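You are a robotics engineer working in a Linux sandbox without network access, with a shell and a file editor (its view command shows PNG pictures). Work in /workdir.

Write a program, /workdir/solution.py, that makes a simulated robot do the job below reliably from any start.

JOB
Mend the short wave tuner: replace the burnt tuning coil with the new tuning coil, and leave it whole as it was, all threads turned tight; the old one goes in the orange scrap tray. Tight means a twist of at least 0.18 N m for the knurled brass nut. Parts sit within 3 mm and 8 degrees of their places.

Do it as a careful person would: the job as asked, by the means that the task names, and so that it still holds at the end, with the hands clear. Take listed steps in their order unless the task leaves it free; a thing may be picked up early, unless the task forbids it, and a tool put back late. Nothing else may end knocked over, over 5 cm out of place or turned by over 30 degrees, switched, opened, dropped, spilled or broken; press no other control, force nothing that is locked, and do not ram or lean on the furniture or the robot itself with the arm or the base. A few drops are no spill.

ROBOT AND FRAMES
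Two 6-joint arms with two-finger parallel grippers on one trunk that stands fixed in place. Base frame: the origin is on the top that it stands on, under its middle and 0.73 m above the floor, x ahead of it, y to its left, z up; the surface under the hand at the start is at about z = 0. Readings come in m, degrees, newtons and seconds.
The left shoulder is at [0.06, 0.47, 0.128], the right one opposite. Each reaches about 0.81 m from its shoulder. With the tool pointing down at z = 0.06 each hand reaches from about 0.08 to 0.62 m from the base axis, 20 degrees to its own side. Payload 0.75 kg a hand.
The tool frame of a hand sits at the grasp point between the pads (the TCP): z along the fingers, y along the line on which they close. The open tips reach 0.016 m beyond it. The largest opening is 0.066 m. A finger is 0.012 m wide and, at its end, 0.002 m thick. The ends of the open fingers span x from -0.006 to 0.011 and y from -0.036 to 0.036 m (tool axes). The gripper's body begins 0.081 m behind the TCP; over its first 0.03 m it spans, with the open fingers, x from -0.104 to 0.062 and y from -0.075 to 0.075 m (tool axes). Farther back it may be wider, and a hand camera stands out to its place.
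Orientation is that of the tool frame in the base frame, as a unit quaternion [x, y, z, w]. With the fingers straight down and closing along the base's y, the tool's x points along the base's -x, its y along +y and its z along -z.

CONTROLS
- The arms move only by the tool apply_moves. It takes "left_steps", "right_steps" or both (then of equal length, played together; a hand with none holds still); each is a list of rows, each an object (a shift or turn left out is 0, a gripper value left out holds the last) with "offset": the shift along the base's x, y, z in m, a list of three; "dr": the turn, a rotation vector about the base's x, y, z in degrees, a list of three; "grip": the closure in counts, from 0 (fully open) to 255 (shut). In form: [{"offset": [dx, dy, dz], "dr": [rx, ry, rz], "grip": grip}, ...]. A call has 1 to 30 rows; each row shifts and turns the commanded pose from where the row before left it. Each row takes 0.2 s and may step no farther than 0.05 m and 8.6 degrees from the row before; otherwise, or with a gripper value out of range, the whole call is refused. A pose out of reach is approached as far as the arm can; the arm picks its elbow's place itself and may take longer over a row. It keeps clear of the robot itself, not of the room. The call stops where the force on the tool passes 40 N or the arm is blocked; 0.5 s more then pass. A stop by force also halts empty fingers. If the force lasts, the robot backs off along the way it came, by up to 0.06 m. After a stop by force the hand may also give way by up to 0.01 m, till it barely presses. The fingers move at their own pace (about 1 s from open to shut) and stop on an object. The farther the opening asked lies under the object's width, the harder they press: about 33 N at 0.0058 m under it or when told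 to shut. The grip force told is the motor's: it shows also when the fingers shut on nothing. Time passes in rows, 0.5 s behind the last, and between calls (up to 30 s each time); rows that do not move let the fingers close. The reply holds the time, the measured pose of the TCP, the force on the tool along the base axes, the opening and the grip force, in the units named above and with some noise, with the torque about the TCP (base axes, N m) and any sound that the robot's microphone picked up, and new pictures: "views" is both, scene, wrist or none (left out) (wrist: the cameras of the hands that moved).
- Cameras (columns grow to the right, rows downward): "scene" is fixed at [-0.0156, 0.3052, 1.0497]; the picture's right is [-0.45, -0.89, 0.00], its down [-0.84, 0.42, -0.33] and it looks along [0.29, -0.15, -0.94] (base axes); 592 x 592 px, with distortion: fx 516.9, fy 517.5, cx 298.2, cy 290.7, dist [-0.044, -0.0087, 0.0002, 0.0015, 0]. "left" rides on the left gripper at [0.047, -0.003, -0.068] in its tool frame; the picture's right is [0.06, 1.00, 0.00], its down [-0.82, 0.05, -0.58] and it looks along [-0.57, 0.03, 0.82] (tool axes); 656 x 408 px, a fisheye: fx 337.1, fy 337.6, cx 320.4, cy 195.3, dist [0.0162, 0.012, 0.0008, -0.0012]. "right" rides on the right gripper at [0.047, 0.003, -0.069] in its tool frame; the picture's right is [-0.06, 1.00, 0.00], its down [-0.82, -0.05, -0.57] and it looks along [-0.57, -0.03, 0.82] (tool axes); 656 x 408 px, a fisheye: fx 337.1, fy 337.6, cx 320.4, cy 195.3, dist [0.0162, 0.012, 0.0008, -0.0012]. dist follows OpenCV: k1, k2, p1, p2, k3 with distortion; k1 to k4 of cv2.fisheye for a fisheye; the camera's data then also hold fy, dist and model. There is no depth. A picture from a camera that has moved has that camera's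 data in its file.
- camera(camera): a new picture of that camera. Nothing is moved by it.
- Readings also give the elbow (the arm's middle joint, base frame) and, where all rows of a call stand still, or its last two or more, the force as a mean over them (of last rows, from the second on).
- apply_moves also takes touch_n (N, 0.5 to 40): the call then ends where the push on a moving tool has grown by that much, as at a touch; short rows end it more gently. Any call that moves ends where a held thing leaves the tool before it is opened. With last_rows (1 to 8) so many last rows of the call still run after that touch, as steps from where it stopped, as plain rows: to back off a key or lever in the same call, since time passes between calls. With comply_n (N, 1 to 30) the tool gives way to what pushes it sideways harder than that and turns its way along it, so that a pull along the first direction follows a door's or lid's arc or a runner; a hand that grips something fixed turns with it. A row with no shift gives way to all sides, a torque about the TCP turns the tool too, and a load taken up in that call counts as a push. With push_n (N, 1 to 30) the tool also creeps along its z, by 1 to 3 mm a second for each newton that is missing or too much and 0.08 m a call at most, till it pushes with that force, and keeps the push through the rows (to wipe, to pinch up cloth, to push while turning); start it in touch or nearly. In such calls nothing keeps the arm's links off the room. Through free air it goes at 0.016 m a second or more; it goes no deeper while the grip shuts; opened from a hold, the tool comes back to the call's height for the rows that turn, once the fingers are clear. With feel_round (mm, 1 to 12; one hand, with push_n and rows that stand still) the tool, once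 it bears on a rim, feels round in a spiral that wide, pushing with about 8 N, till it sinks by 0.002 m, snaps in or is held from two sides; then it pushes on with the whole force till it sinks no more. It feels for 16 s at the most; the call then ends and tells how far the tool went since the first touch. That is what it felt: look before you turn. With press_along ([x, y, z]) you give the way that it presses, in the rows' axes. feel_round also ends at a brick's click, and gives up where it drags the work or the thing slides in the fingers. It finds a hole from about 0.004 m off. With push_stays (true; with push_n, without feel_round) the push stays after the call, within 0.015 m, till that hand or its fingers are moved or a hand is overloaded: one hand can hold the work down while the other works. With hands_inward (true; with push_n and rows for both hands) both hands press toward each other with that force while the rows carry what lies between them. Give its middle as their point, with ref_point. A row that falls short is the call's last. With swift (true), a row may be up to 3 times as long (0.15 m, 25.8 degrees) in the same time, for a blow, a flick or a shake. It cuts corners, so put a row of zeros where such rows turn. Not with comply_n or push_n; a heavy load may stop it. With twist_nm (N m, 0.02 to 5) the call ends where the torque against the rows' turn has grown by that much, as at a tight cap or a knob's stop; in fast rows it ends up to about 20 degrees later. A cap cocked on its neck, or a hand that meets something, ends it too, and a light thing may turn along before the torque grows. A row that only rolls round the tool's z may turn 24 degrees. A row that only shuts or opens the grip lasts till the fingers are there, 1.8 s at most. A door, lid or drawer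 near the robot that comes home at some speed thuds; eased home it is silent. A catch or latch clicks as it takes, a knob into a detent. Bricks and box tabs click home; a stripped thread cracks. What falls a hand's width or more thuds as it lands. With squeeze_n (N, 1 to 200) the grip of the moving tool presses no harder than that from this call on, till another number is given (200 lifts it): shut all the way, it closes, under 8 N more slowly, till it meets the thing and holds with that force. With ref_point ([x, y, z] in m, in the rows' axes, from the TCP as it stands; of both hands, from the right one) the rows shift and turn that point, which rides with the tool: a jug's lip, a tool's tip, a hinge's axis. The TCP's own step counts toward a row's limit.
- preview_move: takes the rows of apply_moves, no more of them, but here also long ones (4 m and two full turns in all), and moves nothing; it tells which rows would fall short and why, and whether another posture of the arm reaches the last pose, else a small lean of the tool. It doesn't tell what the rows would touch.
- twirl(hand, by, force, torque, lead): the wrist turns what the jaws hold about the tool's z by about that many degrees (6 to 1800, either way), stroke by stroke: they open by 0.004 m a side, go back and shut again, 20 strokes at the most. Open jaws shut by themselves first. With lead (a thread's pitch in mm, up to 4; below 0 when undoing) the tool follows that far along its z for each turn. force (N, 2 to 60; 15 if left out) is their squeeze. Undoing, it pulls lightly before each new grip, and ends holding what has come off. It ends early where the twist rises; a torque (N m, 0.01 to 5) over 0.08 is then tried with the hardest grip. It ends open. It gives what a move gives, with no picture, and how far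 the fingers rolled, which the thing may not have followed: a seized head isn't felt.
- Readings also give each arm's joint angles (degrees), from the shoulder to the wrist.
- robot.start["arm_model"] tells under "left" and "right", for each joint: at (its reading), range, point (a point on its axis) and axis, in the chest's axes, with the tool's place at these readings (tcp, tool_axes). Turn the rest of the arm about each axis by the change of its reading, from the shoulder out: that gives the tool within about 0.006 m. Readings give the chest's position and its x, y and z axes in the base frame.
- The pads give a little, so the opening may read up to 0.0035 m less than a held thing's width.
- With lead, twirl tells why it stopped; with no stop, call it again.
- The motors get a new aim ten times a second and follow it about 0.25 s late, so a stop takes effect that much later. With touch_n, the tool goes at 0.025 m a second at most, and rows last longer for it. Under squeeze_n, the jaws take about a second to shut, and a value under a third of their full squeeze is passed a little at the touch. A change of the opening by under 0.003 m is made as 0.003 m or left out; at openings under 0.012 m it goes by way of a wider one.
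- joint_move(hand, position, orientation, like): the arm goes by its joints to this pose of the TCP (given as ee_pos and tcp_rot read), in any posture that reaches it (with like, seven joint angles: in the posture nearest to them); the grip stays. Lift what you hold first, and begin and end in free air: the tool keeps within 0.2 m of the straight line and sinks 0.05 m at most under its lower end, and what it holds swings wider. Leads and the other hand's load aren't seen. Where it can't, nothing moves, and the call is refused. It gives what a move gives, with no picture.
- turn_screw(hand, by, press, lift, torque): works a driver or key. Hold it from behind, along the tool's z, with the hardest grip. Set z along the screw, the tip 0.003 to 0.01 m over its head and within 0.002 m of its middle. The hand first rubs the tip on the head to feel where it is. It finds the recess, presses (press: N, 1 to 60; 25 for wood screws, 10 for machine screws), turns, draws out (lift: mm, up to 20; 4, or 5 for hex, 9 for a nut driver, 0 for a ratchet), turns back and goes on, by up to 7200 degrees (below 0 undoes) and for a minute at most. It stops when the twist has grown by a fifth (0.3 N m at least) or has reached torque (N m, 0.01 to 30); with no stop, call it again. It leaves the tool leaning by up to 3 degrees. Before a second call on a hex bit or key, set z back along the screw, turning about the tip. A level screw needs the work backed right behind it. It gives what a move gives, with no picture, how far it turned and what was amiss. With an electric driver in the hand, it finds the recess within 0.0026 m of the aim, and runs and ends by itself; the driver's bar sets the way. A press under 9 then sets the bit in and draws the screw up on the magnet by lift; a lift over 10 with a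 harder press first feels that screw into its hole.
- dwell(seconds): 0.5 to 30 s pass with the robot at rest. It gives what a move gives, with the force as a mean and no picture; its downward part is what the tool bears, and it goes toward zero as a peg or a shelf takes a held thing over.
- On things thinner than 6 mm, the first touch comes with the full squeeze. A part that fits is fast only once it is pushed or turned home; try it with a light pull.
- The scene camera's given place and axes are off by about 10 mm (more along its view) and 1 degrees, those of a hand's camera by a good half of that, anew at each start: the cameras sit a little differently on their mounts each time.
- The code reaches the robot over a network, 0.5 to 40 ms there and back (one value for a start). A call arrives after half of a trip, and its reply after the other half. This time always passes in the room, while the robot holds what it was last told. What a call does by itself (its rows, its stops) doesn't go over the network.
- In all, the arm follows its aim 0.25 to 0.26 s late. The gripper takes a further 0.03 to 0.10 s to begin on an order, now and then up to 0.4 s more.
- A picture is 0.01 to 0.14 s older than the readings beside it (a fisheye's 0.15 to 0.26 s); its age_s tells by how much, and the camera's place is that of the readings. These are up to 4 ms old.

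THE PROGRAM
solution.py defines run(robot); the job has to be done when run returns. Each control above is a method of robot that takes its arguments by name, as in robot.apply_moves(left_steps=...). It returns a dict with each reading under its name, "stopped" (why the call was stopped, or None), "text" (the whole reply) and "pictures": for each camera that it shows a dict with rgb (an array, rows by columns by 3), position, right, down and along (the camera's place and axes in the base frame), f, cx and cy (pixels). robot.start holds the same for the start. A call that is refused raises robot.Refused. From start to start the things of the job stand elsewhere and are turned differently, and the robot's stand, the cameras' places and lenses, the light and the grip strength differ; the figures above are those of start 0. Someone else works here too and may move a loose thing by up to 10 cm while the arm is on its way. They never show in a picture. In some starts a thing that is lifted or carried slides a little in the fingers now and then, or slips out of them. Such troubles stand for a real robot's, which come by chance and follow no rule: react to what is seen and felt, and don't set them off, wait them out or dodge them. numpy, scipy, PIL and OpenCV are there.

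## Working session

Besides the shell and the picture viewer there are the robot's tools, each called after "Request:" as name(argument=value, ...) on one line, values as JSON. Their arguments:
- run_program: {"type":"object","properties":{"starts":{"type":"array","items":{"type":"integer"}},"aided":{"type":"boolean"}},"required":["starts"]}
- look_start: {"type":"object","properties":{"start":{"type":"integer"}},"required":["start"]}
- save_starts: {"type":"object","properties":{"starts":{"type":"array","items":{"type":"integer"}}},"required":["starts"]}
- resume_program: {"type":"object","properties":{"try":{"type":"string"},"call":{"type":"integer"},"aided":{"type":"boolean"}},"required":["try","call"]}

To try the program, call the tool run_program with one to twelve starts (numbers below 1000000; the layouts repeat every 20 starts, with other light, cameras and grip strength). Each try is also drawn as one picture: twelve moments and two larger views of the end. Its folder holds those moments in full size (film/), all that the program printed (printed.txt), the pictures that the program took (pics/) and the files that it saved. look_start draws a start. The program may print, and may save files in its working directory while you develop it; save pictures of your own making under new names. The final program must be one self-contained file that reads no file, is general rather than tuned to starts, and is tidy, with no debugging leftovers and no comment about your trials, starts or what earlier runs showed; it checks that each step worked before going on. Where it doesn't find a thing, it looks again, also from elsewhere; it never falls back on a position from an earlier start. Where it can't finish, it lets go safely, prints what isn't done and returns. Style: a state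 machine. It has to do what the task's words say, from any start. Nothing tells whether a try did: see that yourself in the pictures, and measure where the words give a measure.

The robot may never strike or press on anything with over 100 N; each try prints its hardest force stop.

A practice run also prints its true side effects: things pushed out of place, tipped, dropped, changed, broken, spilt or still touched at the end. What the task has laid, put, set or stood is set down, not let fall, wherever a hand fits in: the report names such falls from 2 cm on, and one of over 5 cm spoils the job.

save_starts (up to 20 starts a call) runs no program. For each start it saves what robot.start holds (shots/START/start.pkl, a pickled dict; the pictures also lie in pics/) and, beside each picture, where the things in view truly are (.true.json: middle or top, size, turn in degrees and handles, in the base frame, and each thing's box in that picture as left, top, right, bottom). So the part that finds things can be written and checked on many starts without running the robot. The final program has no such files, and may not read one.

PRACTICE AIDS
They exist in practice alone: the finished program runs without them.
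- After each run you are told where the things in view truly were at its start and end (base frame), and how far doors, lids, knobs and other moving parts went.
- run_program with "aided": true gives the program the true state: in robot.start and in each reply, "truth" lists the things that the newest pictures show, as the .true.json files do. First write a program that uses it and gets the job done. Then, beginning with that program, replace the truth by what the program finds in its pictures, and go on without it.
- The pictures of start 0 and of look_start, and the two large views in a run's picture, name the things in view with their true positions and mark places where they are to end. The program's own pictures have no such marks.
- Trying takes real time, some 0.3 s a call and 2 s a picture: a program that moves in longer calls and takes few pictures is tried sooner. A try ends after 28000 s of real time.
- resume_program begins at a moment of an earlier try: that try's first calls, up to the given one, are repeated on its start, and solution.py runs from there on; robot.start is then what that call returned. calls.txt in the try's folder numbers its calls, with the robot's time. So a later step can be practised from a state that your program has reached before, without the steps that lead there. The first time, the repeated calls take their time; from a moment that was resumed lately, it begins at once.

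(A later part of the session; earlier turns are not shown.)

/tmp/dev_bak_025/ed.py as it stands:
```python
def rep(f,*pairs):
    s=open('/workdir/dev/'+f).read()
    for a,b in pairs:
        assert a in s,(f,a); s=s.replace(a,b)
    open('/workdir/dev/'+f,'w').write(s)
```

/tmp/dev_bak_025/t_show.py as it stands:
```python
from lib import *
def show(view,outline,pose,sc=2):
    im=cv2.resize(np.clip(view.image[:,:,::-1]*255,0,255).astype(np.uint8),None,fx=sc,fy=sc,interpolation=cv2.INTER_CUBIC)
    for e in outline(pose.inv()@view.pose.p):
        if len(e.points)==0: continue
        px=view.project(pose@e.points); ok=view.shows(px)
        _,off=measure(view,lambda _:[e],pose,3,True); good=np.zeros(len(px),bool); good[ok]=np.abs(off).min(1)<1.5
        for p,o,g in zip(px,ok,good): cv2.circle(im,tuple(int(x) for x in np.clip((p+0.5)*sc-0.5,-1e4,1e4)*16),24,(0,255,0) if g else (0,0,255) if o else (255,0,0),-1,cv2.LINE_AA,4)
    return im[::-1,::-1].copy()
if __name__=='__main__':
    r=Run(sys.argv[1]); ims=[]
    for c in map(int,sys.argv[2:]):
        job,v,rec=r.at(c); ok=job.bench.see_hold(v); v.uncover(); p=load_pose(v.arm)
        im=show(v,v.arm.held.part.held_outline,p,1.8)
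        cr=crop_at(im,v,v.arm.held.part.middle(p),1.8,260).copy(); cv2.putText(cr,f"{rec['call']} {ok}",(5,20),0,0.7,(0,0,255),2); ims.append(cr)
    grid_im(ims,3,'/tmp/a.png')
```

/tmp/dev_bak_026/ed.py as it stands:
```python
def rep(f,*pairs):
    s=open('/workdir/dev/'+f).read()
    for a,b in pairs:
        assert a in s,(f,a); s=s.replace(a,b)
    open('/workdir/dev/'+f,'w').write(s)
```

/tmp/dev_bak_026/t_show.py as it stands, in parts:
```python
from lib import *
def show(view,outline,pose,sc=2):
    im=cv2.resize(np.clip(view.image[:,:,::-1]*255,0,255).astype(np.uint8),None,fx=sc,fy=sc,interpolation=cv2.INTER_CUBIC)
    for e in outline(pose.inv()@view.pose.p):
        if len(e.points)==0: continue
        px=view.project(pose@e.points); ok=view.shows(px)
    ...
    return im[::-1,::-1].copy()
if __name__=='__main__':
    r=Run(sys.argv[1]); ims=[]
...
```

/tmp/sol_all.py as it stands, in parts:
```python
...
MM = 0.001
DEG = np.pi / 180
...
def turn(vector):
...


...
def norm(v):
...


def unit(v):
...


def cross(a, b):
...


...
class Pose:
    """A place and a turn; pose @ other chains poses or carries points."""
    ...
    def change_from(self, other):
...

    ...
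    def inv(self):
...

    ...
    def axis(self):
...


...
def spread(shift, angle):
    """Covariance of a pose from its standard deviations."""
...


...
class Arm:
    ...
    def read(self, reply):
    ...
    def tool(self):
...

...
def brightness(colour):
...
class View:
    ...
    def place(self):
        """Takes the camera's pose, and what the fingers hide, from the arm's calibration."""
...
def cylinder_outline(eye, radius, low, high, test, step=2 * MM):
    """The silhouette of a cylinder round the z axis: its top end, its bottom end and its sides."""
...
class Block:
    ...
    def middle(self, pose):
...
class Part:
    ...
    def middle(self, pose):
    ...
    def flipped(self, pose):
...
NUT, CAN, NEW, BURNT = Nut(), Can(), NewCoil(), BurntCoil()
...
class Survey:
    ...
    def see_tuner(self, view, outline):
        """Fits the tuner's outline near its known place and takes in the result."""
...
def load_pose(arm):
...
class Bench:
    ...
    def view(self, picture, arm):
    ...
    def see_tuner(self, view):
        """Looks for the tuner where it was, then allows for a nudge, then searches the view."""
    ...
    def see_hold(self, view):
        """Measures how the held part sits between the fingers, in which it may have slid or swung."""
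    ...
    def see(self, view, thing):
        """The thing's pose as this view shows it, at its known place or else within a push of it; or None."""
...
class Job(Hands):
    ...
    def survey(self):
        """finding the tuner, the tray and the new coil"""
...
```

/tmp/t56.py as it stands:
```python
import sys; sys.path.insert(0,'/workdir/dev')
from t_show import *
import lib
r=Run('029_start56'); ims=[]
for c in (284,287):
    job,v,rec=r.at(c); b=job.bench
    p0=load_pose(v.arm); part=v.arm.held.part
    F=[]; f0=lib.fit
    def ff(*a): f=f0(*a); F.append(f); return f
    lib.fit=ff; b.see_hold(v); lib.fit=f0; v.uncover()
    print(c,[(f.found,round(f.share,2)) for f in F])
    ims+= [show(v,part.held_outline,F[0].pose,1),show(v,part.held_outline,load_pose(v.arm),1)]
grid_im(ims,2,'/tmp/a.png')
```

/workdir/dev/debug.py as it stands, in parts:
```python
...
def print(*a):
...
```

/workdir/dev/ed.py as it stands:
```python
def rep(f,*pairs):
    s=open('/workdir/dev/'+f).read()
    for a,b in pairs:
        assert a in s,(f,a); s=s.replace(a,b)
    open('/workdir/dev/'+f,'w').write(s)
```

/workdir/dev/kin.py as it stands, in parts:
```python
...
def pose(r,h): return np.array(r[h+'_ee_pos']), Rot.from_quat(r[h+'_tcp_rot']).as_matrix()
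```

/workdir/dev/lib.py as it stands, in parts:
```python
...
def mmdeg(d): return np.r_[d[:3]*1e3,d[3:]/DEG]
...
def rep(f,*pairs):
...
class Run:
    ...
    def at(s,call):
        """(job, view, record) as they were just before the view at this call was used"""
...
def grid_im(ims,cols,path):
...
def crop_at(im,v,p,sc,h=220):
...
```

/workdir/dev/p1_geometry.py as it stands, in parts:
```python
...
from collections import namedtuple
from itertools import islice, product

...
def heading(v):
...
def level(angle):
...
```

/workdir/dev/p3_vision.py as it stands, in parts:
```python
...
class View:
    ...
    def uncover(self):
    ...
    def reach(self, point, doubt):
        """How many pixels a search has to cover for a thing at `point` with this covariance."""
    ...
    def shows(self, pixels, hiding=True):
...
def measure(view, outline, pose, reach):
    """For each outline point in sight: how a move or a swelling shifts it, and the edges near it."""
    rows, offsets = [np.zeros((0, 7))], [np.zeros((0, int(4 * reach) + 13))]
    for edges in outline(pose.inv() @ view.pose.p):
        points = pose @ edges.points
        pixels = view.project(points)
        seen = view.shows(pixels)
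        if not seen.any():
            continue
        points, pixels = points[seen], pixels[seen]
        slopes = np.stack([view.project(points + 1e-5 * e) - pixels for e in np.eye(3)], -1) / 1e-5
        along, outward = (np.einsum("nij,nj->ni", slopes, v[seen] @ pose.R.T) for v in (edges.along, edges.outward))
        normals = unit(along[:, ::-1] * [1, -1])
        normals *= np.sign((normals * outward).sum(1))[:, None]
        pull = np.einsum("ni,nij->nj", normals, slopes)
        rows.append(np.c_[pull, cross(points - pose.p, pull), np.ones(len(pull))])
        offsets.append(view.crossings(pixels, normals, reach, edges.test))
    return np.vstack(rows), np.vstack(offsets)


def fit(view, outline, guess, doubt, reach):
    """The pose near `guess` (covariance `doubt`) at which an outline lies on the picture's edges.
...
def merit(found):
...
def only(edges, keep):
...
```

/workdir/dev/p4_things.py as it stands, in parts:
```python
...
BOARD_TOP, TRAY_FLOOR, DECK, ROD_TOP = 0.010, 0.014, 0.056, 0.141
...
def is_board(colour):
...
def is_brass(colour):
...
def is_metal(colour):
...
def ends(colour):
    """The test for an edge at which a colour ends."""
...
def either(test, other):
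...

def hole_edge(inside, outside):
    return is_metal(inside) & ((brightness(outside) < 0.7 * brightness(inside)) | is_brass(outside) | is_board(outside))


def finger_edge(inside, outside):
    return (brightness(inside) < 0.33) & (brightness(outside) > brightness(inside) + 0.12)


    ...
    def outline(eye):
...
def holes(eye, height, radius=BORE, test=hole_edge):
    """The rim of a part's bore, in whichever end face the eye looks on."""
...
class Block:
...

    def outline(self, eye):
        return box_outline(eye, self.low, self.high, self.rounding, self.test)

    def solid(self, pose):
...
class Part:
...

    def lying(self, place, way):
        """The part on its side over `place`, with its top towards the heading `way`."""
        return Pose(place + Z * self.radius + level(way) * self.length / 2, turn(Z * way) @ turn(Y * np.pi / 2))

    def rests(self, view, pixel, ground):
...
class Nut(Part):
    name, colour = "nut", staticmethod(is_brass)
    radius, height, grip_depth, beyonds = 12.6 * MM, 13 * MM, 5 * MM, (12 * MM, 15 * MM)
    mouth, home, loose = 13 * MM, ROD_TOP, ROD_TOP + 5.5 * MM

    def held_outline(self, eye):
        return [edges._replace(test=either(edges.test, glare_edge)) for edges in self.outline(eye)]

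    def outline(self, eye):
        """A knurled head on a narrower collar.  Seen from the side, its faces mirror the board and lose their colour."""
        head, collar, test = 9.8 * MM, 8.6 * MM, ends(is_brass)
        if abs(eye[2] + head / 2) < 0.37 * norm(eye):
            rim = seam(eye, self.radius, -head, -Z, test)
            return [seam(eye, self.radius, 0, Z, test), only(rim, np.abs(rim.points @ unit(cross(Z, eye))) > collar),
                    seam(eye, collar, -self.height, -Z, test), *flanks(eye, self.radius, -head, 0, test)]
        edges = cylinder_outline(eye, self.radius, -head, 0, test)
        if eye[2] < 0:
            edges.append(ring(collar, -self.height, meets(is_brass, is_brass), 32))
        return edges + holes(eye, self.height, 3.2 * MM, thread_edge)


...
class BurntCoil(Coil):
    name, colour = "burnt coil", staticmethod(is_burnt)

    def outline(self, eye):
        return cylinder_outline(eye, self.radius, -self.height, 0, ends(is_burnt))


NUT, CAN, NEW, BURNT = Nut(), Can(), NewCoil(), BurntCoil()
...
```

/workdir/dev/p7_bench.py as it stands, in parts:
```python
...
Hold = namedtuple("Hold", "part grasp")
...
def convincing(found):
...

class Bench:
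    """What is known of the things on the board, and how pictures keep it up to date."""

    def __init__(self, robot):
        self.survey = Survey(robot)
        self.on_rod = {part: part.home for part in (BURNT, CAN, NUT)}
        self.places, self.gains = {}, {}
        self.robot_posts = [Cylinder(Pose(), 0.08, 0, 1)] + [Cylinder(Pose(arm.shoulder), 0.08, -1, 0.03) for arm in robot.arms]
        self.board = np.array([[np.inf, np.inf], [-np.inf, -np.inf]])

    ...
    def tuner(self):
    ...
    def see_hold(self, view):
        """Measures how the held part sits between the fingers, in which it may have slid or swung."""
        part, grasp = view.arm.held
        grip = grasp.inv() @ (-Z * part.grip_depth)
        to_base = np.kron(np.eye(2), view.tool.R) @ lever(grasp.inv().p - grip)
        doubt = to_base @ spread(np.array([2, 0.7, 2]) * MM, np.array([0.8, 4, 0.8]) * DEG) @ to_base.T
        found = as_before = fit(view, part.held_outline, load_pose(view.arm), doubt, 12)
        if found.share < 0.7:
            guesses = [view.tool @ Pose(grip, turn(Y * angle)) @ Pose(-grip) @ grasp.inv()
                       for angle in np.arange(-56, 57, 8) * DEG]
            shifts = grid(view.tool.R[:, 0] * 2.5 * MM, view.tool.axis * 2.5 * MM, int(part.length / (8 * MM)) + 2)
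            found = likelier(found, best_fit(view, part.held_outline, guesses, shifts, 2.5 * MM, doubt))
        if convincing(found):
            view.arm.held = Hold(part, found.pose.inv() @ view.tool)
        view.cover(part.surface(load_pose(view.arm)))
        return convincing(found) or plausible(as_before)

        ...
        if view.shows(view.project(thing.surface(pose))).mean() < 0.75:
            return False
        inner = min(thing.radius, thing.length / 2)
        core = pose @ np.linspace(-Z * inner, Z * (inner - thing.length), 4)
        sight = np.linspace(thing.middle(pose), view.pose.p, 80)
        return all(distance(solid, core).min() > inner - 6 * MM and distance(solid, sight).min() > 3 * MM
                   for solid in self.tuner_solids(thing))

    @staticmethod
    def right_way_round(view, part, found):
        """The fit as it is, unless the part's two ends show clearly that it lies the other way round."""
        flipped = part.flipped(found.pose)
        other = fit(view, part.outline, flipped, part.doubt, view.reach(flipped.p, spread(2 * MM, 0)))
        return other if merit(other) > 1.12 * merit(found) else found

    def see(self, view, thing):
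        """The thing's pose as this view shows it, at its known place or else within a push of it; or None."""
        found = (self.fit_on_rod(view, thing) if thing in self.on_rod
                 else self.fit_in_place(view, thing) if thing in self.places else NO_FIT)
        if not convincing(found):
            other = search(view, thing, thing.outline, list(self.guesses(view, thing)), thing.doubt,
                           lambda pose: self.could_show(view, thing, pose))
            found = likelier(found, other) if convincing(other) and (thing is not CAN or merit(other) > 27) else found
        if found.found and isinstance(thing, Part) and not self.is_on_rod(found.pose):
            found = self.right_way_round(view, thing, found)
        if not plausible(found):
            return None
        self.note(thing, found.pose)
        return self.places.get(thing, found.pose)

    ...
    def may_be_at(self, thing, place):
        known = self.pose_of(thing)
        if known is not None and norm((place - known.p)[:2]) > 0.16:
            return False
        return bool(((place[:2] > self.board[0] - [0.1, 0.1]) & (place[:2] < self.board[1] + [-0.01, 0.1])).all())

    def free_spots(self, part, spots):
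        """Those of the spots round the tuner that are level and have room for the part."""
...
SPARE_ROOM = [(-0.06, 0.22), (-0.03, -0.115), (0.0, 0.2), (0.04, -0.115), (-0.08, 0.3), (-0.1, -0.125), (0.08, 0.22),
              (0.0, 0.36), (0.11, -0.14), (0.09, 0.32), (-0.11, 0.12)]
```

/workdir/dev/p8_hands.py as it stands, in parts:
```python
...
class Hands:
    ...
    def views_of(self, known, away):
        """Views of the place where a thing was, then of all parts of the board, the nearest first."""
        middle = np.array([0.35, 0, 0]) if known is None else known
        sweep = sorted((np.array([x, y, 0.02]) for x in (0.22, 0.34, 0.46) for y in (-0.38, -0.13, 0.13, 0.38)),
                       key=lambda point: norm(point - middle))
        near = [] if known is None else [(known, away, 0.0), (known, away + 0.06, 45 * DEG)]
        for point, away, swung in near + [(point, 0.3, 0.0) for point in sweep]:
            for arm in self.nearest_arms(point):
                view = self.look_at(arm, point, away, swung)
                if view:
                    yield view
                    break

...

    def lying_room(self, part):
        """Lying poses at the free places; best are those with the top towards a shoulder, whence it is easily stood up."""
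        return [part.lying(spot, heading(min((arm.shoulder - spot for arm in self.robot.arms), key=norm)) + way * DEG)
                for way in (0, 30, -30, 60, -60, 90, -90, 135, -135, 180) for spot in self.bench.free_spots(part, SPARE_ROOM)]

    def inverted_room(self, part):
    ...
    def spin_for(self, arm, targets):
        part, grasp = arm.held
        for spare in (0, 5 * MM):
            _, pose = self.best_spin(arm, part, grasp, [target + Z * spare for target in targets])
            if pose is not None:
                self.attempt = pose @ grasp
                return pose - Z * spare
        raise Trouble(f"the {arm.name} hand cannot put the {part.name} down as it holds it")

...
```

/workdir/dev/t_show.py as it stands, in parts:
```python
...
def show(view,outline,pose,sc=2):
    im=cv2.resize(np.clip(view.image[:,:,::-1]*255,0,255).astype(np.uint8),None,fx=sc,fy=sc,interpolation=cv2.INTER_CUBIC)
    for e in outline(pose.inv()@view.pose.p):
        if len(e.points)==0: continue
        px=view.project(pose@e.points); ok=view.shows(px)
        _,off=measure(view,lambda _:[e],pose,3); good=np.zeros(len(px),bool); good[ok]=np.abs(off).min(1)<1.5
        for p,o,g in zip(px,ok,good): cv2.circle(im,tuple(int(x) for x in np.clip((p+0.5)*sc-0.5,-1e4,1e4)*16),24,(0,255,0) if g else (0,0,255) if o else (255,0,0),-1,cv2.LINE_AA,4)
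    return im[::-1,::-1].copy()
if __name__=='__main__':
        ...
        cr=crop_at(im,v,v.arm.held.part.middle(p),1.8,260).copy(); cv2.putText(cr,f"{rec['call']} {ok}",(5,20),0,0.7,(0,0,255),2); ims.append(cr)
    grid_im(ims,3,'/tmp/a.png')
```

```bash
cd /workdir; ls runs/029_start44/film | head -30; cat dev/t_false.py dev/p6_room.py
```

```text
00_0s.png
01_56s.png
02_106s.png
03_178s.png
04_274s.png
05_428s.png
06_652s.png
07_803s.png
08_988s.png
09_1214s.png
10_1498s.png
11_1811s.png
"""t_false.py parts STEP : forget a part and search the view; count false and missed sightings against the truth"""
from t_show import *
import lib,multiprocessing as mp,time
cv2.setNumThreads(1)
TRUE={NUT:"knurled brass nut",CAN:"screening can",NEW:"new tuning coil",BURNT:"burnt tuning coil"}
parts=[PARTS[n] for n in sys.argv[1].split(',')]; step=int(sys.argv[2])
RUNS=sys.argv[3:] or "023_start12 023_start15 024_start13 024_start17 025_start14 025_start19 022_start4 022_start7".split()
def work(run):
    r=Run(run); out=[]
    for k,rec in enumerate(r.views):
        if rec['held'] or rec['call']<20 or rec['call']>720 or k%step: continue
        for part in parts:
            job,v,_=r.at(rec['call']); b=job.bench; b.survey.covariance*=0.02
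            b.board=np.array([[b.tuner.p[0]-.145,b.tuner.p[1]-.42],[.535,b.tuner.p[1]+.48]])
            if (part in (BURNT,CAN) and NUT in b.on_rod) or (part in (NEW,BURNT) and CAN in b.on_rod and part in b.on_rod): continue
            t=[x for x in rec['truth'] or [] if x['name']==TRUE[part] and 'centre' in x]
            b.forget(part)
            F=[]; pl=lib.plausible; lib.plausible=lambda f:(F.append(f),pl(f))[1]
            p=b.see(v,part); lib.plausible=pl
            inview=False; kind='-'
            if t:
                mid=np.array(t[0]['centre']); kind='stand' if t[0]['tilt']<30 else 'lie' if t[0]['tilt']<150 else 'inv'
                inview=bool(v.shows(v.project(mid+part.radius*np.vstack([np.eye(3),-np.eye(3)]))).all() and 0.12<norm(mid-v.pose.p)<0.35)
            res='none' if p is None else 'ok' if t and norm(part.middle(p)-mid)<0.022 else 'FALSE'
            if res=='ok' and abs(np.arccos(np.clip(p.axis[2],-1,1))/DEG-t[0]['tilt'])>25: res='turned'
            out.append((part.name,kind if inview else 'out',res,f"{run}:{rec['call']}",F[-1].found,round(F[-1].share,2)))
    return out
t0=time.time()
with mp.Pool(2) as P: res=sum(P.map(work,RUNS,1),[])
stat={}
for x in res: stat.setdefault(x[:3],[]).append(x[3:])
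for k,s in sorted(stat.items()):
    bad=k[2] in('FALSE','turned') or (k[2]=='none' and k[1]!='out')
    print(k,len(s),' '.join(f"{a}({f}/{h})" for a,f,h in s[:9]) if bad else np.percentile([x[2] for x in s],[0,10,50]) if k[2]=='ok' else '')
print(round(time.time()-t0),'s')
# ---------------------------------------------------------------- free space

# Spheres (x, y, z, radius) that cover a finger, y counted from its pad, and the rest of a hand.
FINGER_SPHERES = np.array([[1, 1.5, 14, 3], [6, 1.5, 14, 3], [-1, 3, 6, 4], [6, 3, 6, 4], [-3, 4, -3, 5], [7, 4, -3, 5],
                           [-8, 8, -18, 9], [9, 8, -18, 9], [-12, 15, -42, 15], [15, 15, -42, 15],
                           [0, 20, -68, 22]]) * MM
HAND_SPHERES = np.array([[0, -58, -95, 23], [0, -29, -95, 24], [0, 0, -95, 24], [0, 29, -95, 24], [0, 58, -95, 23],
                         [51, 0, -75, 18], [32, 0, -100, 20], [-58, 0, -120, 27], [-88, 8, -120, 27],
                         [-88, -8, -120, 27], [0, 0, -135, 40], [0, 0, -200, 40]]) * MM

Box = namedtuple("Box", "pose low high")
Cylinder = namedtuple("Cylinder", "pose radius low high")


def distance(solid, points):
    """How far the points are outside a box or cylinder; negative inside."""
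    local = (points - solid.pose.p) @ solid.pose.R
    if isinstance(solid, Box):
        beyond = np.maximum(solid.low - local, local - solid.high)
    else:
        beyond = np.stack([norm(local[:, :2]) - solid.radius,
                           np.maximum(solid.low - local[:, 2], local[:, 2] - solid.high)], 1)
    return norm(np.maximum(beyond, 0)) + np.minimum(beyond.max(1), 0)


def finger_spheres(width):
    finger = FINGER_SPHERES + [0, width / 2, 0, 0]
    return np.vstack([finger, finger * [1, -1, 1, 1]])


def hand_spheres(arm):
    """Spheres that cover the hand as it is now, and what it holds."""
    load = arm.held.part.surface(arm.held.grasp.inv()) if arm.held else np.zeros((0, 3))
    return np.vstack([finger_spheres(arm.width), HAND_SPHERES, np.c_[load, np.zeros(len(load))]])


def cloud(arm, postures, spheres):
    """The hand's spheres and the forearm's, in the base frame, at all the postures."""
    rows = []
    for q in postures:
        tool, joints, _ = arm.true_chain(q)
        rows += [np.c_[tool @ spheres[:, :3], spheres[:, 3]], np.c_[np.linspace(joints[4], joints[2], 6)[1:], [0.04] * 5]]
    return np.vstack(rows)


def hand_cloud(arm, poses, width):
    return cloud(arm, arm.postures(poses), np.vstack([finger_spheres(width), HAND_SPHERES]))


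def cloud_gap(one, other):
    return (cdist(one[:, :3], other[:, :3]) - one[:, 3:] - other[:, 3]).min()


def clearance(arm, postures, spheres, solids, other=None):
    """The least gap, over the postures, between the arm and the solids or the other arm."""
    swept = cloud(arm, postures, spheres)
    gaps = [(distance(solid, swept[:, :3]) - swept[:, 3]).min() for solid in solids]
    if other is not None:
        gaps.append(cloud_gap(swept, cloud(other, [other.q], hand_spheres(other))) - 0.012)
    return min(gaps)


def route(arm, goal, solids, other, margin=0.015):
    """Postures that lead to posture `goal` over all solids, lifted no higher than needed; or None."""
    spheres = hand_spheres(arm)
    ends = clearance(arm, [arm.q, goal], spheres, solids, other)
    lift = np.array([0, -1, 0, 0, 0.7, 0]) * DEG
    for first, second in sorted(product((0, 5, 11, 19, 30), repeat=2), key=sum):
        corners = [arm.q, arm.q + first * lift, goal + second * lift, goal]
        path = [q for a, b in zip(corners, corners[1:]) if (a != b).any()
                for q in np.linspace(a, b, 2 + int(np.abs((b - a) * [2, 2, 1.5, 1, 1, 0.5]).max() / (4 * DEG)))[1:]]
        path = np.clip(path or [goal], *arm.limits.T)
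        if clearance(arm, path, spheres, solids, other) >= min(margin, ends - 1 * MM):
            return list(path)
    return None


def strain_of(arm, poses, width, solids):
    """How awkward a row of nearby tool poses is for the arm; infinite if it is impossible."""
    if poses[0].axis[2] > -0.42:
        return np.inf
    postures = arm.postures(poses)
    ease = min(arm.ease(q) for q in postures)
    if ease < 1 * DEG:
        return np.inf
    finger_gap, hand_gap = (clearance(arm, postures, spheres, solids) for spheres in (finger_spheres(width), HAND_SPHERES))
    if finger_gap < 0.7 * MM or hand_gap < 4 * MM:
        return np.inf
    lacks = np.maximum([(14 * DEG - ease) / (8 * DEG), (20 * MM - hand_gap) / (12 * MM), (3 * MM - finger_gap) / (2 * MM)], 0)
    return lacks @ lacks + 0.3 * (postures[0][5] / np.pi) ** 2 + 0.15 * postures[0][3] ** 2
```

View /workdir/runs/029_start44/film.png

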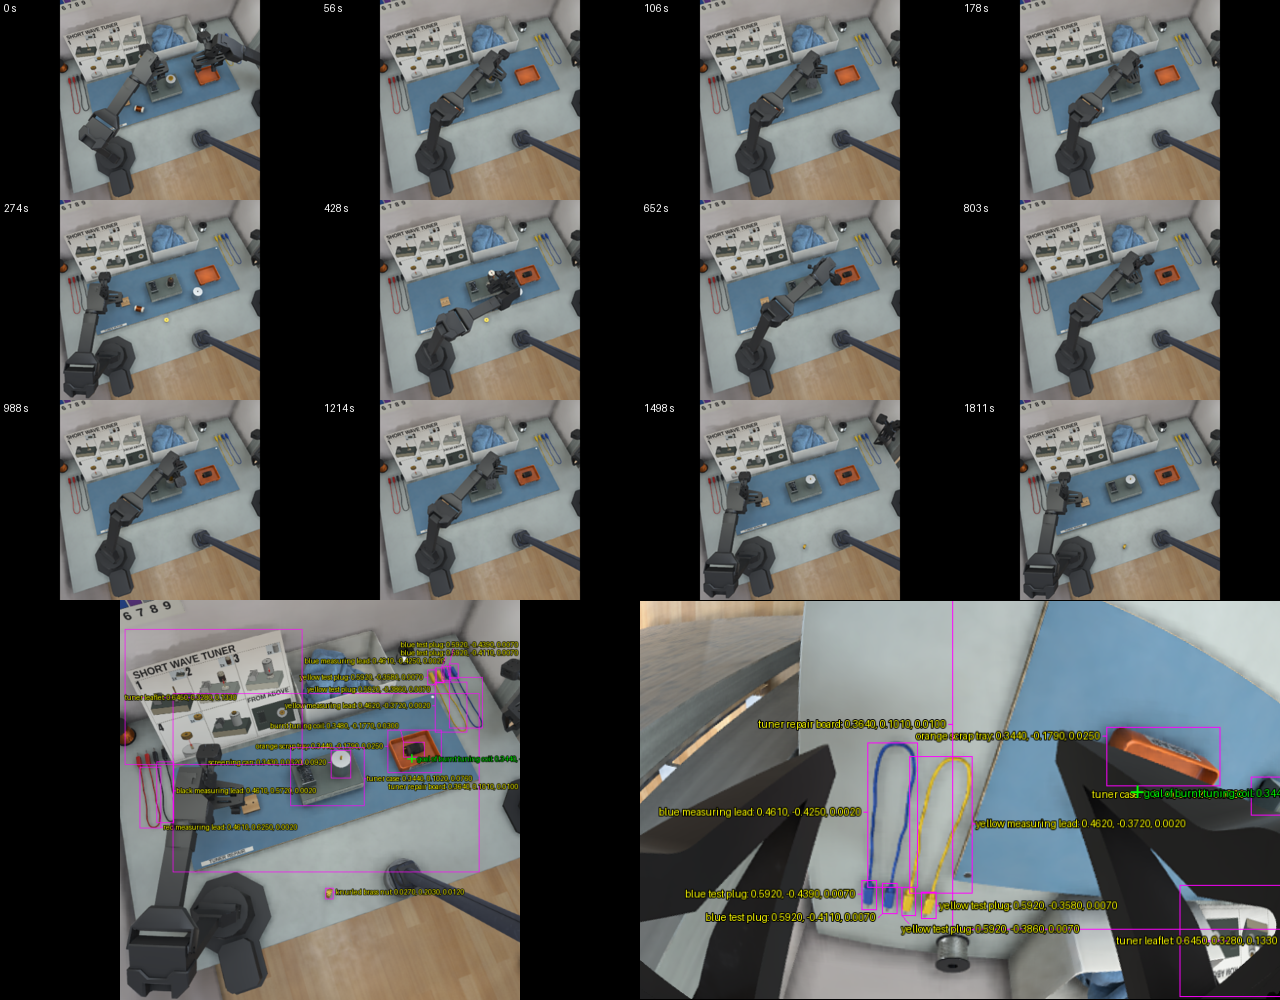

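```bash
cd /workdir/dev; cat > /tmp/e3.py <<'EOF'
from ed import rep
rep('p3_vision.py',
("""    \"\"\"For each outline point in sight: how a move or a swelling shifts it, and the edges near it.\"\"\"
""","""    \"\"\"For each outline point in sight: how a move or a swelling shifts it, and the edges near it.

    Where an edge runs along the line of sight, its points crowd in the picture and are thinned out.
    \"\"\"
"""),
("""        seen = view.shows(pixels)
        if not seen.any():
""","""        spacing = np.minimum(1, 2.5 * norm(cross(edges.along @ pose.R.T, unit(points - view.pose.p))))
        seen = view.shows(pixels) & (np.diff(np.cumsum(np.r_[0.5, spacing]) // 1) > 0)
        if not seen.any():
"""))
EOF
PYTHONPATH=. python3 /tmp/e3.py; python3 - <<'EOF'
import re
s=open('/workdir/dev/t_show.py').read()
s=s.replace("_,off=measure(view,lambda _:[e],pose,3); good=np.zeros(len(px),bool); good[ok]=np.abs(off).min(1)<1.5",
"good=np.zeros(len(px),bool)\n        for i in range(len(px)):\n            _,off=measure(view,lambda _:[only(e,np.arange(len(px))==i)],pose,3); good[i]=len(off) and np.abs(off).min()<1.5")
open('/workdir/dev/t_show.py','w').write(s)
EOF
python3 /tmp/t56.py
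cat > /tmp/t44.py <<'EOF'
import sys; sys.path.insert(0,'/workdir/dev')
from t_show import *
import lib
r=Run('029_start44'); ims=[]
for c in (474,481,1146,1153,528,588):
    job,v,rec=r.at(c); b=job.bench
    if v.arm.held: b.see_hold(v); v.uncover(); p=load_pose(v.arm); ol=NUT.held_outline
    else: b.survey.covariance*=0.02; b.see_tuner(v); p=b.see(v,NUT); ol=NUT.outline
    f=fit(v,ol,p,NUT.doubt,7); fl=NUT.flipped(p); o=fit(v,ol,fl,NUT.doubt,v.reach(fl.p,spread(2*MM,0)))
    print(c,f.found,round(f.share,2),'flip',o.found,round(o.share,2),round(merit(o)/merit(f),2))
    ims.append(crop_at(show(v,ol,o.pose,2.5),v,NUT.middle(p),2.5,200))
grid_im(ims,3,'/tmp/b.png')
EOF
python3 /tmp/t44.py
```

```text
284 [(37, 0.64), (34, 0.63), (38, 0.66), (43, 0.74), (12, 0.46)]
287 [(32, 0.56), (15, 0.47), (13, 0.36), (33, 0.45), (35, 0.47)]
474 50 0.98 flip 81 0.98 1.61
481 48 0.98 flip 71 0.9 1.36
1146 41 0.76 flip 66 0.77 1.63
1153 37 0.71 flip 78 0.91 2.69
528 67 0.93 flip 95 0.9 1.38
588 50 0.69 flip 83 0.8 1.91
```

View /tmp/b.png

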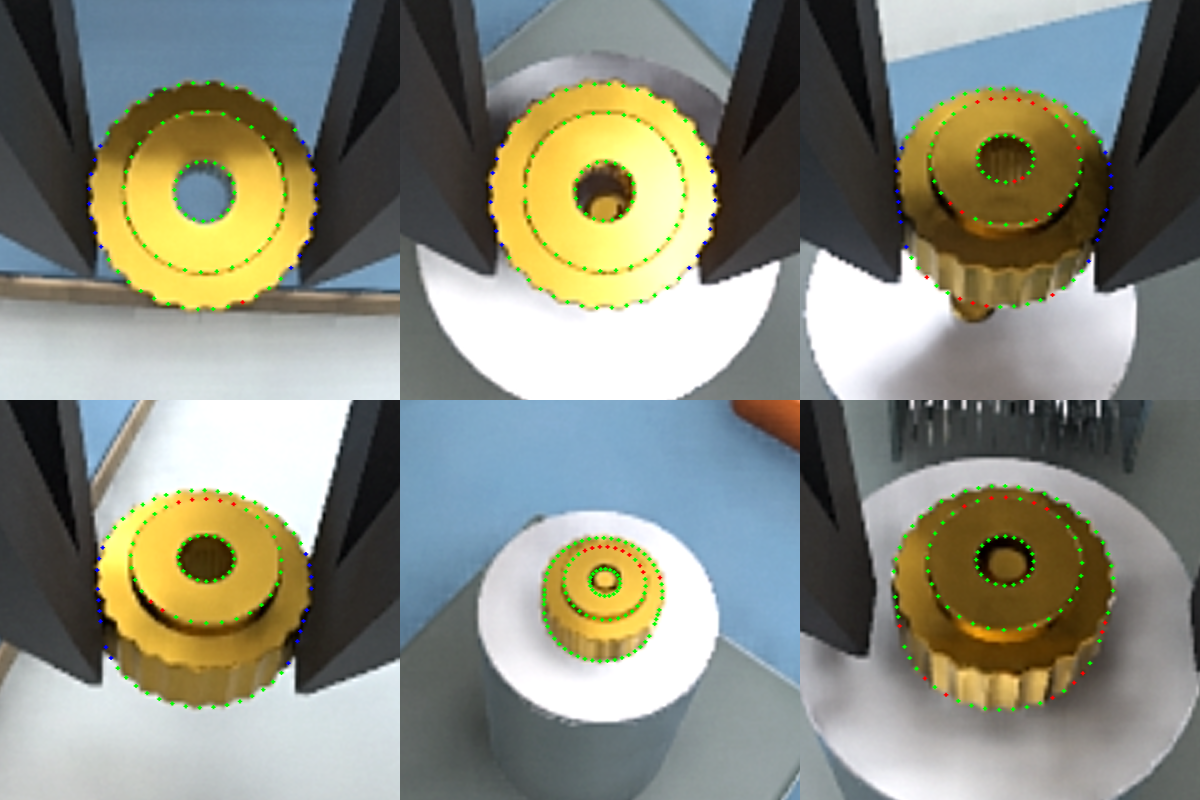

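```bash
cd /workdir/dev; cat > /tmp/e4.py <<'EOF'
from ed import rep
rep('p4_things.py',
("""def hole_edge(inside, outside):
    return is_metal(inside) & ((brightness(outside) < 0.7 * brightness(inside)) | is_brass(outside) | is_board(outside))
""","""def pit_edge(inside, outside):
    return brightness(outside) < 0.7 * brightness(inside)


def hole_edge(inside, outside):
    return is_metal(inside) & (pit_edge(inside, outside) | is_brass(outside) | is_board(outside))
"""),
("""    name, colour = "burnt coil", staticmethod(is_burnt)

""","""    name, colour = "burnt coil", staticmethod(is_burnt)

    def held_outline(self, eye):
        return self.outline(eye) + holes(eye, self.height, test=pit_edge)

"""),
("""    mouth, home, loose = 13 * MM, ROD_TOP, ROD_TOP + 5.5 * MM

""","""    mouth, home, loose = 13 * MM, ROD_TOP, ROD_TOP + 5.5 * MM
    head, collar = 9.8 * MM, 8.6 * MM

    def flipped(self, pose):
        return pose @ Pose(-Z * self.head, turn(Y * np.pi))

"""),
("head, collar, test = 9.8 * MM, 8.6 * MM, ends(is_brass)","head, collar, test = self.head, self.collar, ends(is_brass)"))
EOF
PYTHONPATH=. python3 /tmp/e4.py; cat > t_hold.py <<'EOF'
"""t_hold.py RUNS : replays all hold fits; errors against the truth and the merit of the flipped fit"""
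from lib import *
import lib,multiprocessing as mp
cv2.setNumThreads(1)
TRUE={NUT:"knurled brass nut",CAN:"screening can",NEW:"new tuning coil",BURNT:"burnt tuning coil"}
def work(run):
    r=Run(run); out=[]
    for rec in r.views:
        if not rec['held']: continue
        job,v,_=r.at(rec['call']); b=job.bench; part=v.arm.held.part; before=load_pose(v.arm)
        t=[x for x in rec['truth'] or [] if x['name']==TRUE[part] and 'centre' in x]
        ok=b.see_hold(v); v.uncover(); p=load_pose(v.arm)
        f=fit(v,part.held_outline,p,spread(0.3*MM,0.3*DEG),3)
        fl=part.flipped(p); o=fit(v,part.held_outline,fl,part.doubt,v.reach(fl.p,spread(2*MM,0)))
        dt=np.arccos(np.clip(p.axis[2],-1,1))/DEG-t[0]['tilt'] if t else 0
        out.append((part.name,run,rec['call'],ok,f.found,round(f.share,2),round(merit(o)/max(merit(f),1),2),round(dt),round(np.arccos(np.clip(p.axis@before.axis,-1,1))/DEG)))
    return out
runs=sys.argv[1:] or [p.split('/')[-2] for p in sorted(glob.glob('/workdir/runs/02[4-9]*/views.pkl')+glob.glob('/workdir/runs/03*/views.pkl'))]
with mp.Pool(2) as P: res=sum(P.map(work,runs,1),[])
for n in TRUE:
    R=[x for x in res if x[0]==n.name]; G=[x for x in R if abs(x[7])<25]
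    print(n.name,len(R),'found',np.percentile([x[4] for x in G],[0,10,50]),'share',np.percentile([x[5] for x in G],[0,10,50]),'flip',np.percentile([x[6] for x in G],[50,90,100]),'tilt',np.percentile([abs(x[7]) for x in G],[50,90,100]))
    for x in R:
        if not x[3] or x[6]>1.1 or abs(x[7])>6: print('   ',x[1:])
EOF
time python3 t_hold.py
```

```text
nut 136 found [31. 41. 50.] share [0.58 0.75 0.91] flip [0.49 0.72 0.96] tilt [ 1.  2. 12.]
    ('025_start19', 715, True, 38, 0.72, 0.78, 8, 8)
    ('029_start29', 465, True, 39, 0.76, 0.7, 12, 14)
    ('029_start29', 480, True, 36, 0.71, 0.69, -11, 2)
    ('029_start44', 474, True, 49, 0.98, 1.63, -132, 21)
    ('029_start44', 477, True, 49, 0.98, 1.3, -173, 1)
    ('029_start44', 481, True, 49, 1.0, 1.55, -172, 1)
    ('029_start44', 517, True, 48, 0.98, 1.55, -174, 1)
    ('029_start44', 1146, True, 41, 0.76, 1.58, -176, 1)
    ('029_start44', 1150, True, 41, 0.76, 1.91, -169, 9)
    ('029_start44', 1153, True, 36, 0.69, 2.95, -168, 1)
can 124 found [ 5.  71.8 89. ] share [0.1  0.76 0.88] flip [0.61 0.77 7.6 ] tilt [0. 1. 2.]
    ('025_start19', 380, False, 5, 0.1, 7.6, 2, 0)
    ('025_start19', 412, True, 44, 0.44, 2.38, -179, 0)
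    ('025_start19', 415, True, 50, 0.5, 1.95, -179, 0)
    ('025_start19', 419, False, 6, 0.06, 2.17, -117, 0)
    ('025_start19', 428, False, 7, 0.07, 0.88, -117, 0)
    ('025_start19', 432, False, 3, 0.03, 0.01, -118, 0)
new coil 94 found [59.  64.3 82. ] share [0.48 0.62 0.7 ] flip [0.63 0.73 0.99] tilt [1. 1. 2.]
burnt coil 38 found [12.  35.9 55.5] share [0.15 0.44 0.65] flip [1.   1.57 7.29] tilt [1. 3. 3.]
    ('025_start14', 250, True, 24, 0.29, 2.75, -3, 0)
    ('026_start34', 235, True, 23, 0.29, 2.52, -3, 0)
    ('029_start29', 229, False, 12, 0.15, 7.29, 0, 0)
    ('029_start55', 230, True, 16, 0.2, 4.94, -2, 0)
    ('029_start56', 284, True, 53, 0.64, 1.16, 0, 1)
    ('029_start56', 287, True, 50, 0.6, 1.12, 3, 4)
real	0m22.351s
user	0m41.367s
sys	0m0.904s
```

```bash
cd /workdir/dev; cat > /tmp/t57.py <<'EOF'
import sys; sys.path.insert(0,'/workdir/dev')
from t_show import *
import lib
ims=[]
for run,c in (('029_start29',229),('029_start55',230),('026_start34',235)):
    r=Run(run); job,v,rec=r.at(c); b=job.bench
    p0=load_pose(v.arm); part=v.arm.held.part
    F=[]; f0=lib.fit
    def ff(*a): f=f0(*a); F.append(f); return f
    lib.fit=ff; b.see_hold(v); lib.fit=f0; v.uncover()
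    print(c,[(f.found,round(f.share,2)) for f in F])
    p=load_pose(v.arm); fl=part.flipped(p); o=fit(v,part.held_outline,fl,part.doubt,v.reach(fl.p,spread(2*MM,0)))
    print(mmdeg((v.tool.inv()@part.flipped(o.pose)).change_from(v.tool.inv()@p0)),o.found,o.share)
    ims+= [show(v,part.held_outline,p0,1),show(v,part.held_outline,o.pose,1)]
grid_im(ims,2,'/tmp/a.png')
EOF
python3 /tmp/t57.py; ./L 029_start29 205 235 150 | grep -v "exert\|view"
```

```text
229 [(34, 0.4), (15, 0.27), (39, 0.49), (39, 0.49), (36, 0.43)]
[ 0.57  0.66  1.86  0.6  -2.41  0.77] 33 0.39285714285714285
230 [(36, 0.44), (35, 0.43), (22, 0.29), (13, 0.23), (34, 0.42)]
[ 1.65  0.06 -0.48  0.07 -0.55  0.08] 36 0.43902439024390244
235 [(38, 0.47), (12, 0.2), (37, 0.46), (33, 0.4), (8, 0.11)]
[ 1.84 -0.1  -0.52 -0.07 -0.7  -0.09] 37 0.4625
 207   see burnt coil 84/0.88 [356.1 -40.6 117.3] rod err [11.6  1.1 -1.7] tilt 2/0
 210   see nut 42/0.84 [ 169.3 -122.7   13.7]  err [9.4 1.  0.2] tilt 3/0
 210   see can 109/0.77 [ 253.2 -166.2   82.1]  err [9.3 2.  0.1] tilt 0/0
 210   see scrap tray 89/1.00 [ 355.5 -280.6    0. ]  err [10.5  0.4  0. ] tilt 0/0
 210 plan burnt coil ('right', -55, array([ 74.8,  43.6,  63.3, -55. ,  93.6, -68.4]))
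 214   see burnt coil 79/0.82 [355.3 -39.8 118.6] rod err [11.5  0.2 -0.3] tilt 3/0
 216   settle 1 [-0.1  0.   0.   0.3  0.4 -0.5]
 217 gripped r w 30.6 up 0.0 tw -0.01 load [ -0.8  -0.2 118.7]
 223   feel 7.0 True 6 r w 30.6 up -2.4 tw 0.00 load [ -0.5  -0.  126. ]
 226   hold True 3 65/0.92 change [ 0.6 -0.8 -2.3 -0.4  2.2 -0.5] err [10.9  1.2  1.2] tilt 3/0
 229   hold False 9 26/0.36 change [0. 0. 0. 0. 0. 0.] err [10.5 -2.8  2.1] tilt 90/90
 232   feel -10.9 False 2 r w 30.0 up 5.6 tw 0.02 load [  -1.  -270.6   32.5]
 232 lowered 2.5 r w 30.0 up 5.6 tw 0.02 load [  -1.  -270.6   32.5]
 235 STATE scrap_burnt_coil
```

View /tmp/a.png

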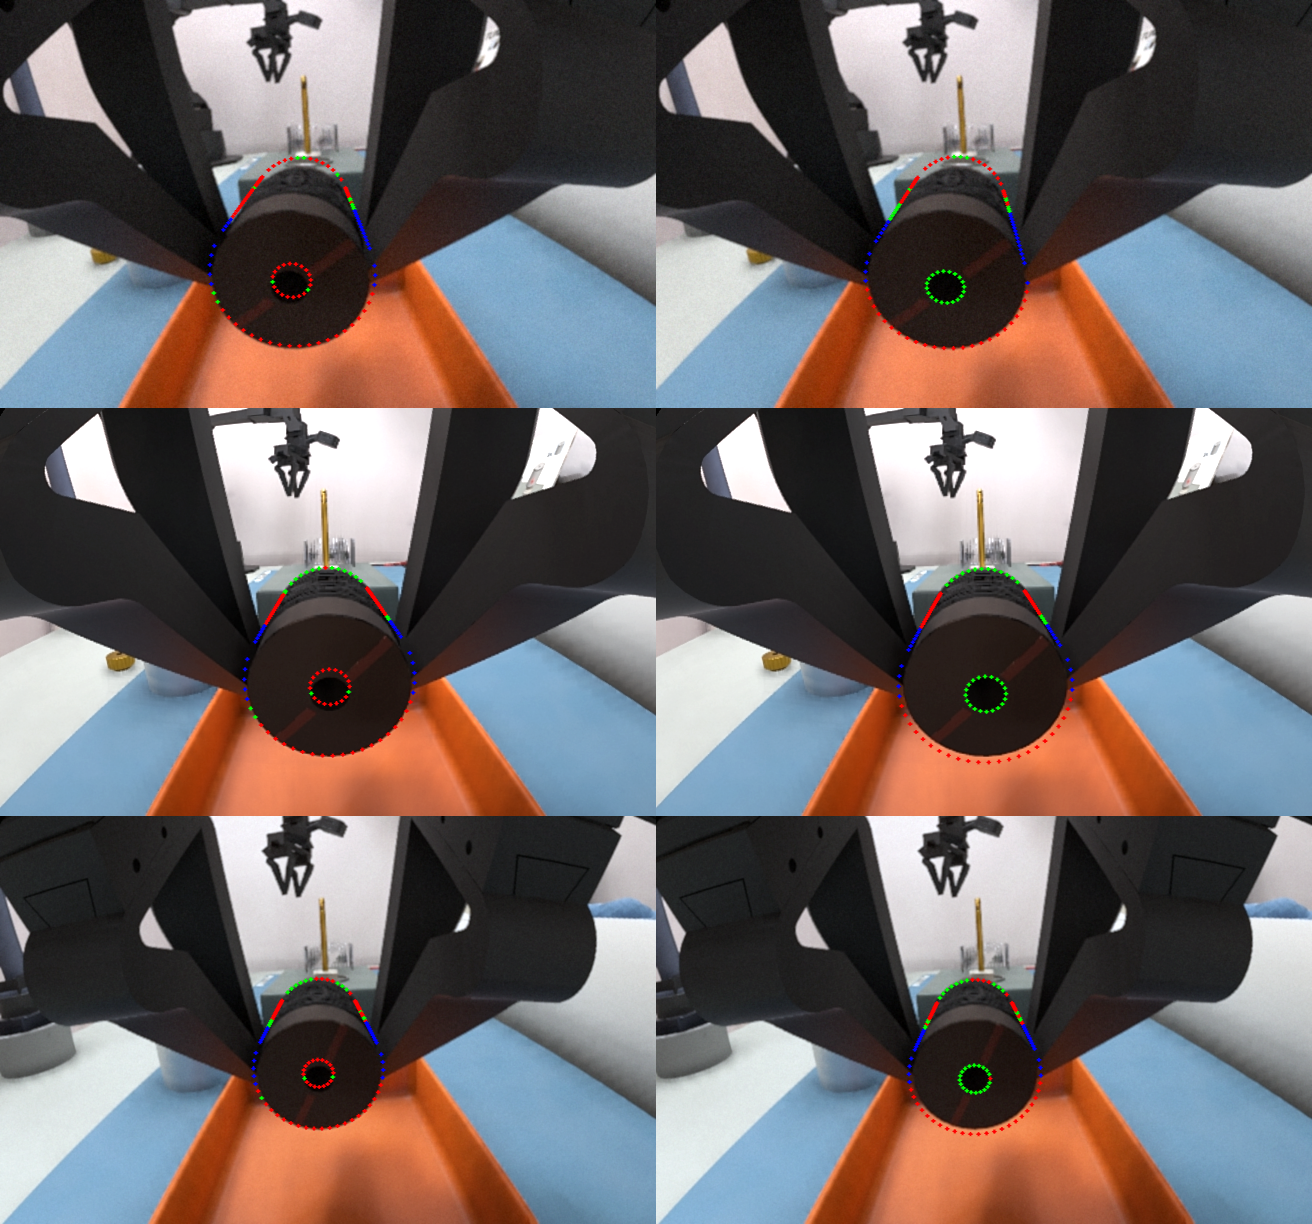

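```bash
cd /workdir/dev; sed -i 's/finger_edge/dark_edge/' p4_things.py; cat > /tmp/e5.py <<'EOF'
from ed import rep
rep('p4_things.py',
("""        return self.outline(eye) + holes(eye, self.height, test=pit_edge)
""","""        return self.outline(eye, either(ends(is_burnt), dark_edge)) + holes(eye, self.height, test=pit_edge)
"""),
("""    def outline(self, eye):
        return cylinder_outline(eye, self.radius, -self.height, 0, ends(is_burnt))
""","""    def outline(self, eye, test=ends(is_burnt)):
        return cylinder_outline(eye, self.radius, -self.height, 0, test)
"""))
EOF
PYTHONPATH=. python3 /tmp/e5.py; python3 t_hold.py | tail -8;  python3 /tmp/t57.py
```

```text
    ('025_start19', 380, False, 5, 0.1, 7.6, 2, 0)
    ('025_start19', 412, True, 44, 0.44, 2.38, -179, 0)
    ('025_start19', 415, True, 50, 0.5, 1.95, -179, 0)
    ('025_start19', 419, False, 6, 0.06, 2.17, -117, 0)
    ('025_start19', 428, False, 7, 0.07, 0.88, -117, 0)
    ('025_start19', 432, False, 3, 0.03, 0.01, -118, 0)
new coil 94 found [59.  64.3 82. ] share [0.48 0.62 0.7 ] flip [0.63 0.73 0.99] tilt [1. 1. 2.]
burnt coil 38 found [51.  54.  59.5] share [0.63 0.64 0.69] flip [1.   1.03 1.04] tilt [1. 2. 3.]
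229 [(54, 0.64), (23, 0.41), (30, 0.58), (57, 0.69), (57, 0.69)]
[ 0.43  0.71  2.18  0.57 -2.59  0.8 ] 53 0.6309523809523809
230 [(54, 0.63), (17, 0.28), (54, 0.63), (54, 0.63), (25, 0.4)]
[ 0.08  0.06  3.16  0.05 -2.78  0.06] 54 0.627906976744186
235 [(55, 0.66), (30, 0.56), (28, 0.52), (55, 0.66), (36, 0.55)]
[-0.67  0.    4.45  0.1  -3.29  0.14] 55 0.6626506024096386
```

```bash
cd /workdir/dev; cat > /tmp/e6.py <<'EOF'
from ed import rep
rep('p4_things.py',
("""    def lying(self, place, way):
        \"\"\"The part on its side over `place`, with its top towards the heading `way`.\"\"\"
        return Pose(place + Z * self.radius + level(way) * self.length / 2, turn(Z * way) @ turn(Y * np.pi / 2))
""","""    def lying(self, place, way, lean=0.0):
        \"\"\"The part on its side over `place`, with its top towards the heading `way` and raised by `lean`.\"\"\"
        middle = place + Z * (self.radius * np.cos(lean) + self.length / 2 * abs(np.sin(lean)))
        return Pose(middle, turn(Z * way) @ turn(Y * (np.pi / 2 - lean))) @ Pose(Z * self.length / 2)
"""))
rep('p7_bench.py',
("""        if convincing(found):
            view.arm.held = Hold(part, found.pose.inv() @ view.tool)
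""","""        found = right_way_round(view, part, part.held_outline, found, doubt)
        if convincing(found):
            view.arm.held = Hold(part, found.pose.inv() @ view.tool)
"""),
("""    @staticmethod
    def right_way_round(view, part, found):
        \"\"\"The fit as it is, unless the part's two ends show clearly that it lies the other way round.\"\"\"
        flipped = part.flipped(found.pose)
        other = fit(view, part.outline, flipped, part.doubt, view.reach(flipped.p, spread(2 * MM, 0)))
        return other if merit(other) > 1.12 * merit(found) else found

""",""),
("""class Bench:
""","""def right_way_round(view, part, outline, found, doubt):
    \"\"\"The fit as it is, unless the part's two ends show clearly that it is the other way round.\"\"\"
    flipped = part.flipped(found.pose)
    other = fit(view, outline, flipped, doubt, view.reach(flipped.p, spread(2 * MM, 0)))
    return other if merit(other) > 1.12 * merit(found) else found


class Bench:
"""),
("found = self.right_way_round(view, thing, found)","found = right_way_round(view, thing, thing.outline, found, thing.doubt)"),
("""        return bool(((place[:2] > self.board[0] - [0.1, 0.1]) & (place[:2] < self.board[1] + [-0.01, 0.1])).all())
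""","""        return bool(((place[:2] > self.board[0] - [0.27, 0.15]) & (place[:2] < self.board[1] + [-0.01, 0.15])).all())
"""))
rep('p8_hands.py',
("""        \"\"\"Views of the place where a thing was, then of all parts of the board, the nearest first.\"\"\"
        middle = np.array([0.35, 0, 0]) if known is None else known
        sweep = sorted((np.array([x, y, 0.02]) for x in (0.22, 0.34, 0.46) for y in (-0.38, -0.13, 0.13, 0.38)),
                       key=lambda point: norm(point - middle))
""","""        \"\"\"Views of the place where a thing was, then of all parts of the bench, the nearest first.\"\"\"
        middle = np.array([0.35, 0, 0]) if known is None else known
        spots = [(x, y + self.bench.tuner.p[1]) for x in (0.22, 0.34, 0.46) for y in (-0.34, -0.09, 0.17, 0.42)]
        spots += product((0.02, 0.11), (-0.27, -0.13, 0.13, 0.27))
        sweep = sorted((np.array([x, y, 0.02]) for x, y in spots), key=lambda point: norm(point - middle))
"""),
("""    def lying_room(self, part):
        \"\"\"Lying poses at the free places; best are those with the top towards a shoulder, whence it is easily stood up.\"\"\"
        return [part.lying(spot, heading(min((arm.shoulder - spot for arm in self.robot.arms), key=norm)) + way * DEG)
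                for way in (0, 30, -30, 60, -60, 90, -90, 135, -135, 180) for spot in self.bench.free_spots(part, SPARE_ROOM)]
""","""    def lying_room(self, part, lean=0.0):
        \"\"\"Lying poses at the free places; best are those with the top towards a shoulder, whence it is easily stood up.\"\"\"
        return [part.lying(spot, heading(min((arm.shoulder - spot for arm in self.robot.arms), key=norm)) + way * DEG, lean)
                for way in (0, 30, -30, 60, -60, 90, -90, 135, -135, 180) for spot in self.bench.free_spots(part, SPARE_ROOM)]
"""),
("""        part, grasp = arm.held
        for room in self.rooms:
""","""        \"\"\"Sets the held part down at a free place, if need be on its rim.\"\"\"
        part, grasp = arm.held
        for room in [*self.rooms, *(partial(self.lying_room, lean=lean * DEG) for lean in (25, -25, 50, -50))]:
"""))
rep('p1_geometry.py',("from itertools import","from functools import partial\nfrom itertools import"))
EOF
PYTHONPATH=. python3 /tmp/e6.py; sed -i "s/or rec\['call'\]>720 or/or (rec['call']>720 and run!='029_start44') or/" t_false.py; python3 t_false.py nut 1 029_start44 029_start29 026_start34 029_start56 025_start14 024_start13 024_start17 029_start47
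```

```text
('nut', 'inv', 'none') 2 029_start44:459(0/0.0) 026_start34:413(0/0.0)
('nut', 'inv', 'ok') 9 [0.74 0.78 0.85]
('nut', 'inv', 'turned') 3 029_start44:456(47/0.65) 029_start44:528(65/0.9) 029_start44:532(58/0.81)
('nut', 'lie', 'ok') 64 [0.79 0.83 0.97]
('nut', 'out', 'FALSE') 16 029_start44:1225(29/0.51) 029_start44:1240(29/0.52) 029_start44:1256(30/0.51) 029_start44:1272(30/0.51) 029_start44:1366(30/0.52) 029_start44:1384(29/0.51) 029_start44:1469(29/0.52) 029_start44:1488(29/0.52) 029_start44:1506(30/0.51)
('nut', 'out', 'none') 274 
('nut', 'out', 'ok') 122 [0.62 0.76 0.89]
('nut', 'out', 'turned') 17 029_start44:463(47/0.65) 029_start44:543(50/0.69) 029_start44:588(48/0.67) 029_start44:630(48/0.67) 029_start44:673(51/0.71) 029_start44:715(49/0.68) 029_start44:756(50/0.69) 029_start44:797(46/0.64) 029_start44:838(56/0.78)
('nut', 'stand', 'none') 1 024_start13:503(0/0.0)
('nut', 'stand', 'ok') 73 [0.78 0.83 0.94]
76 s
```

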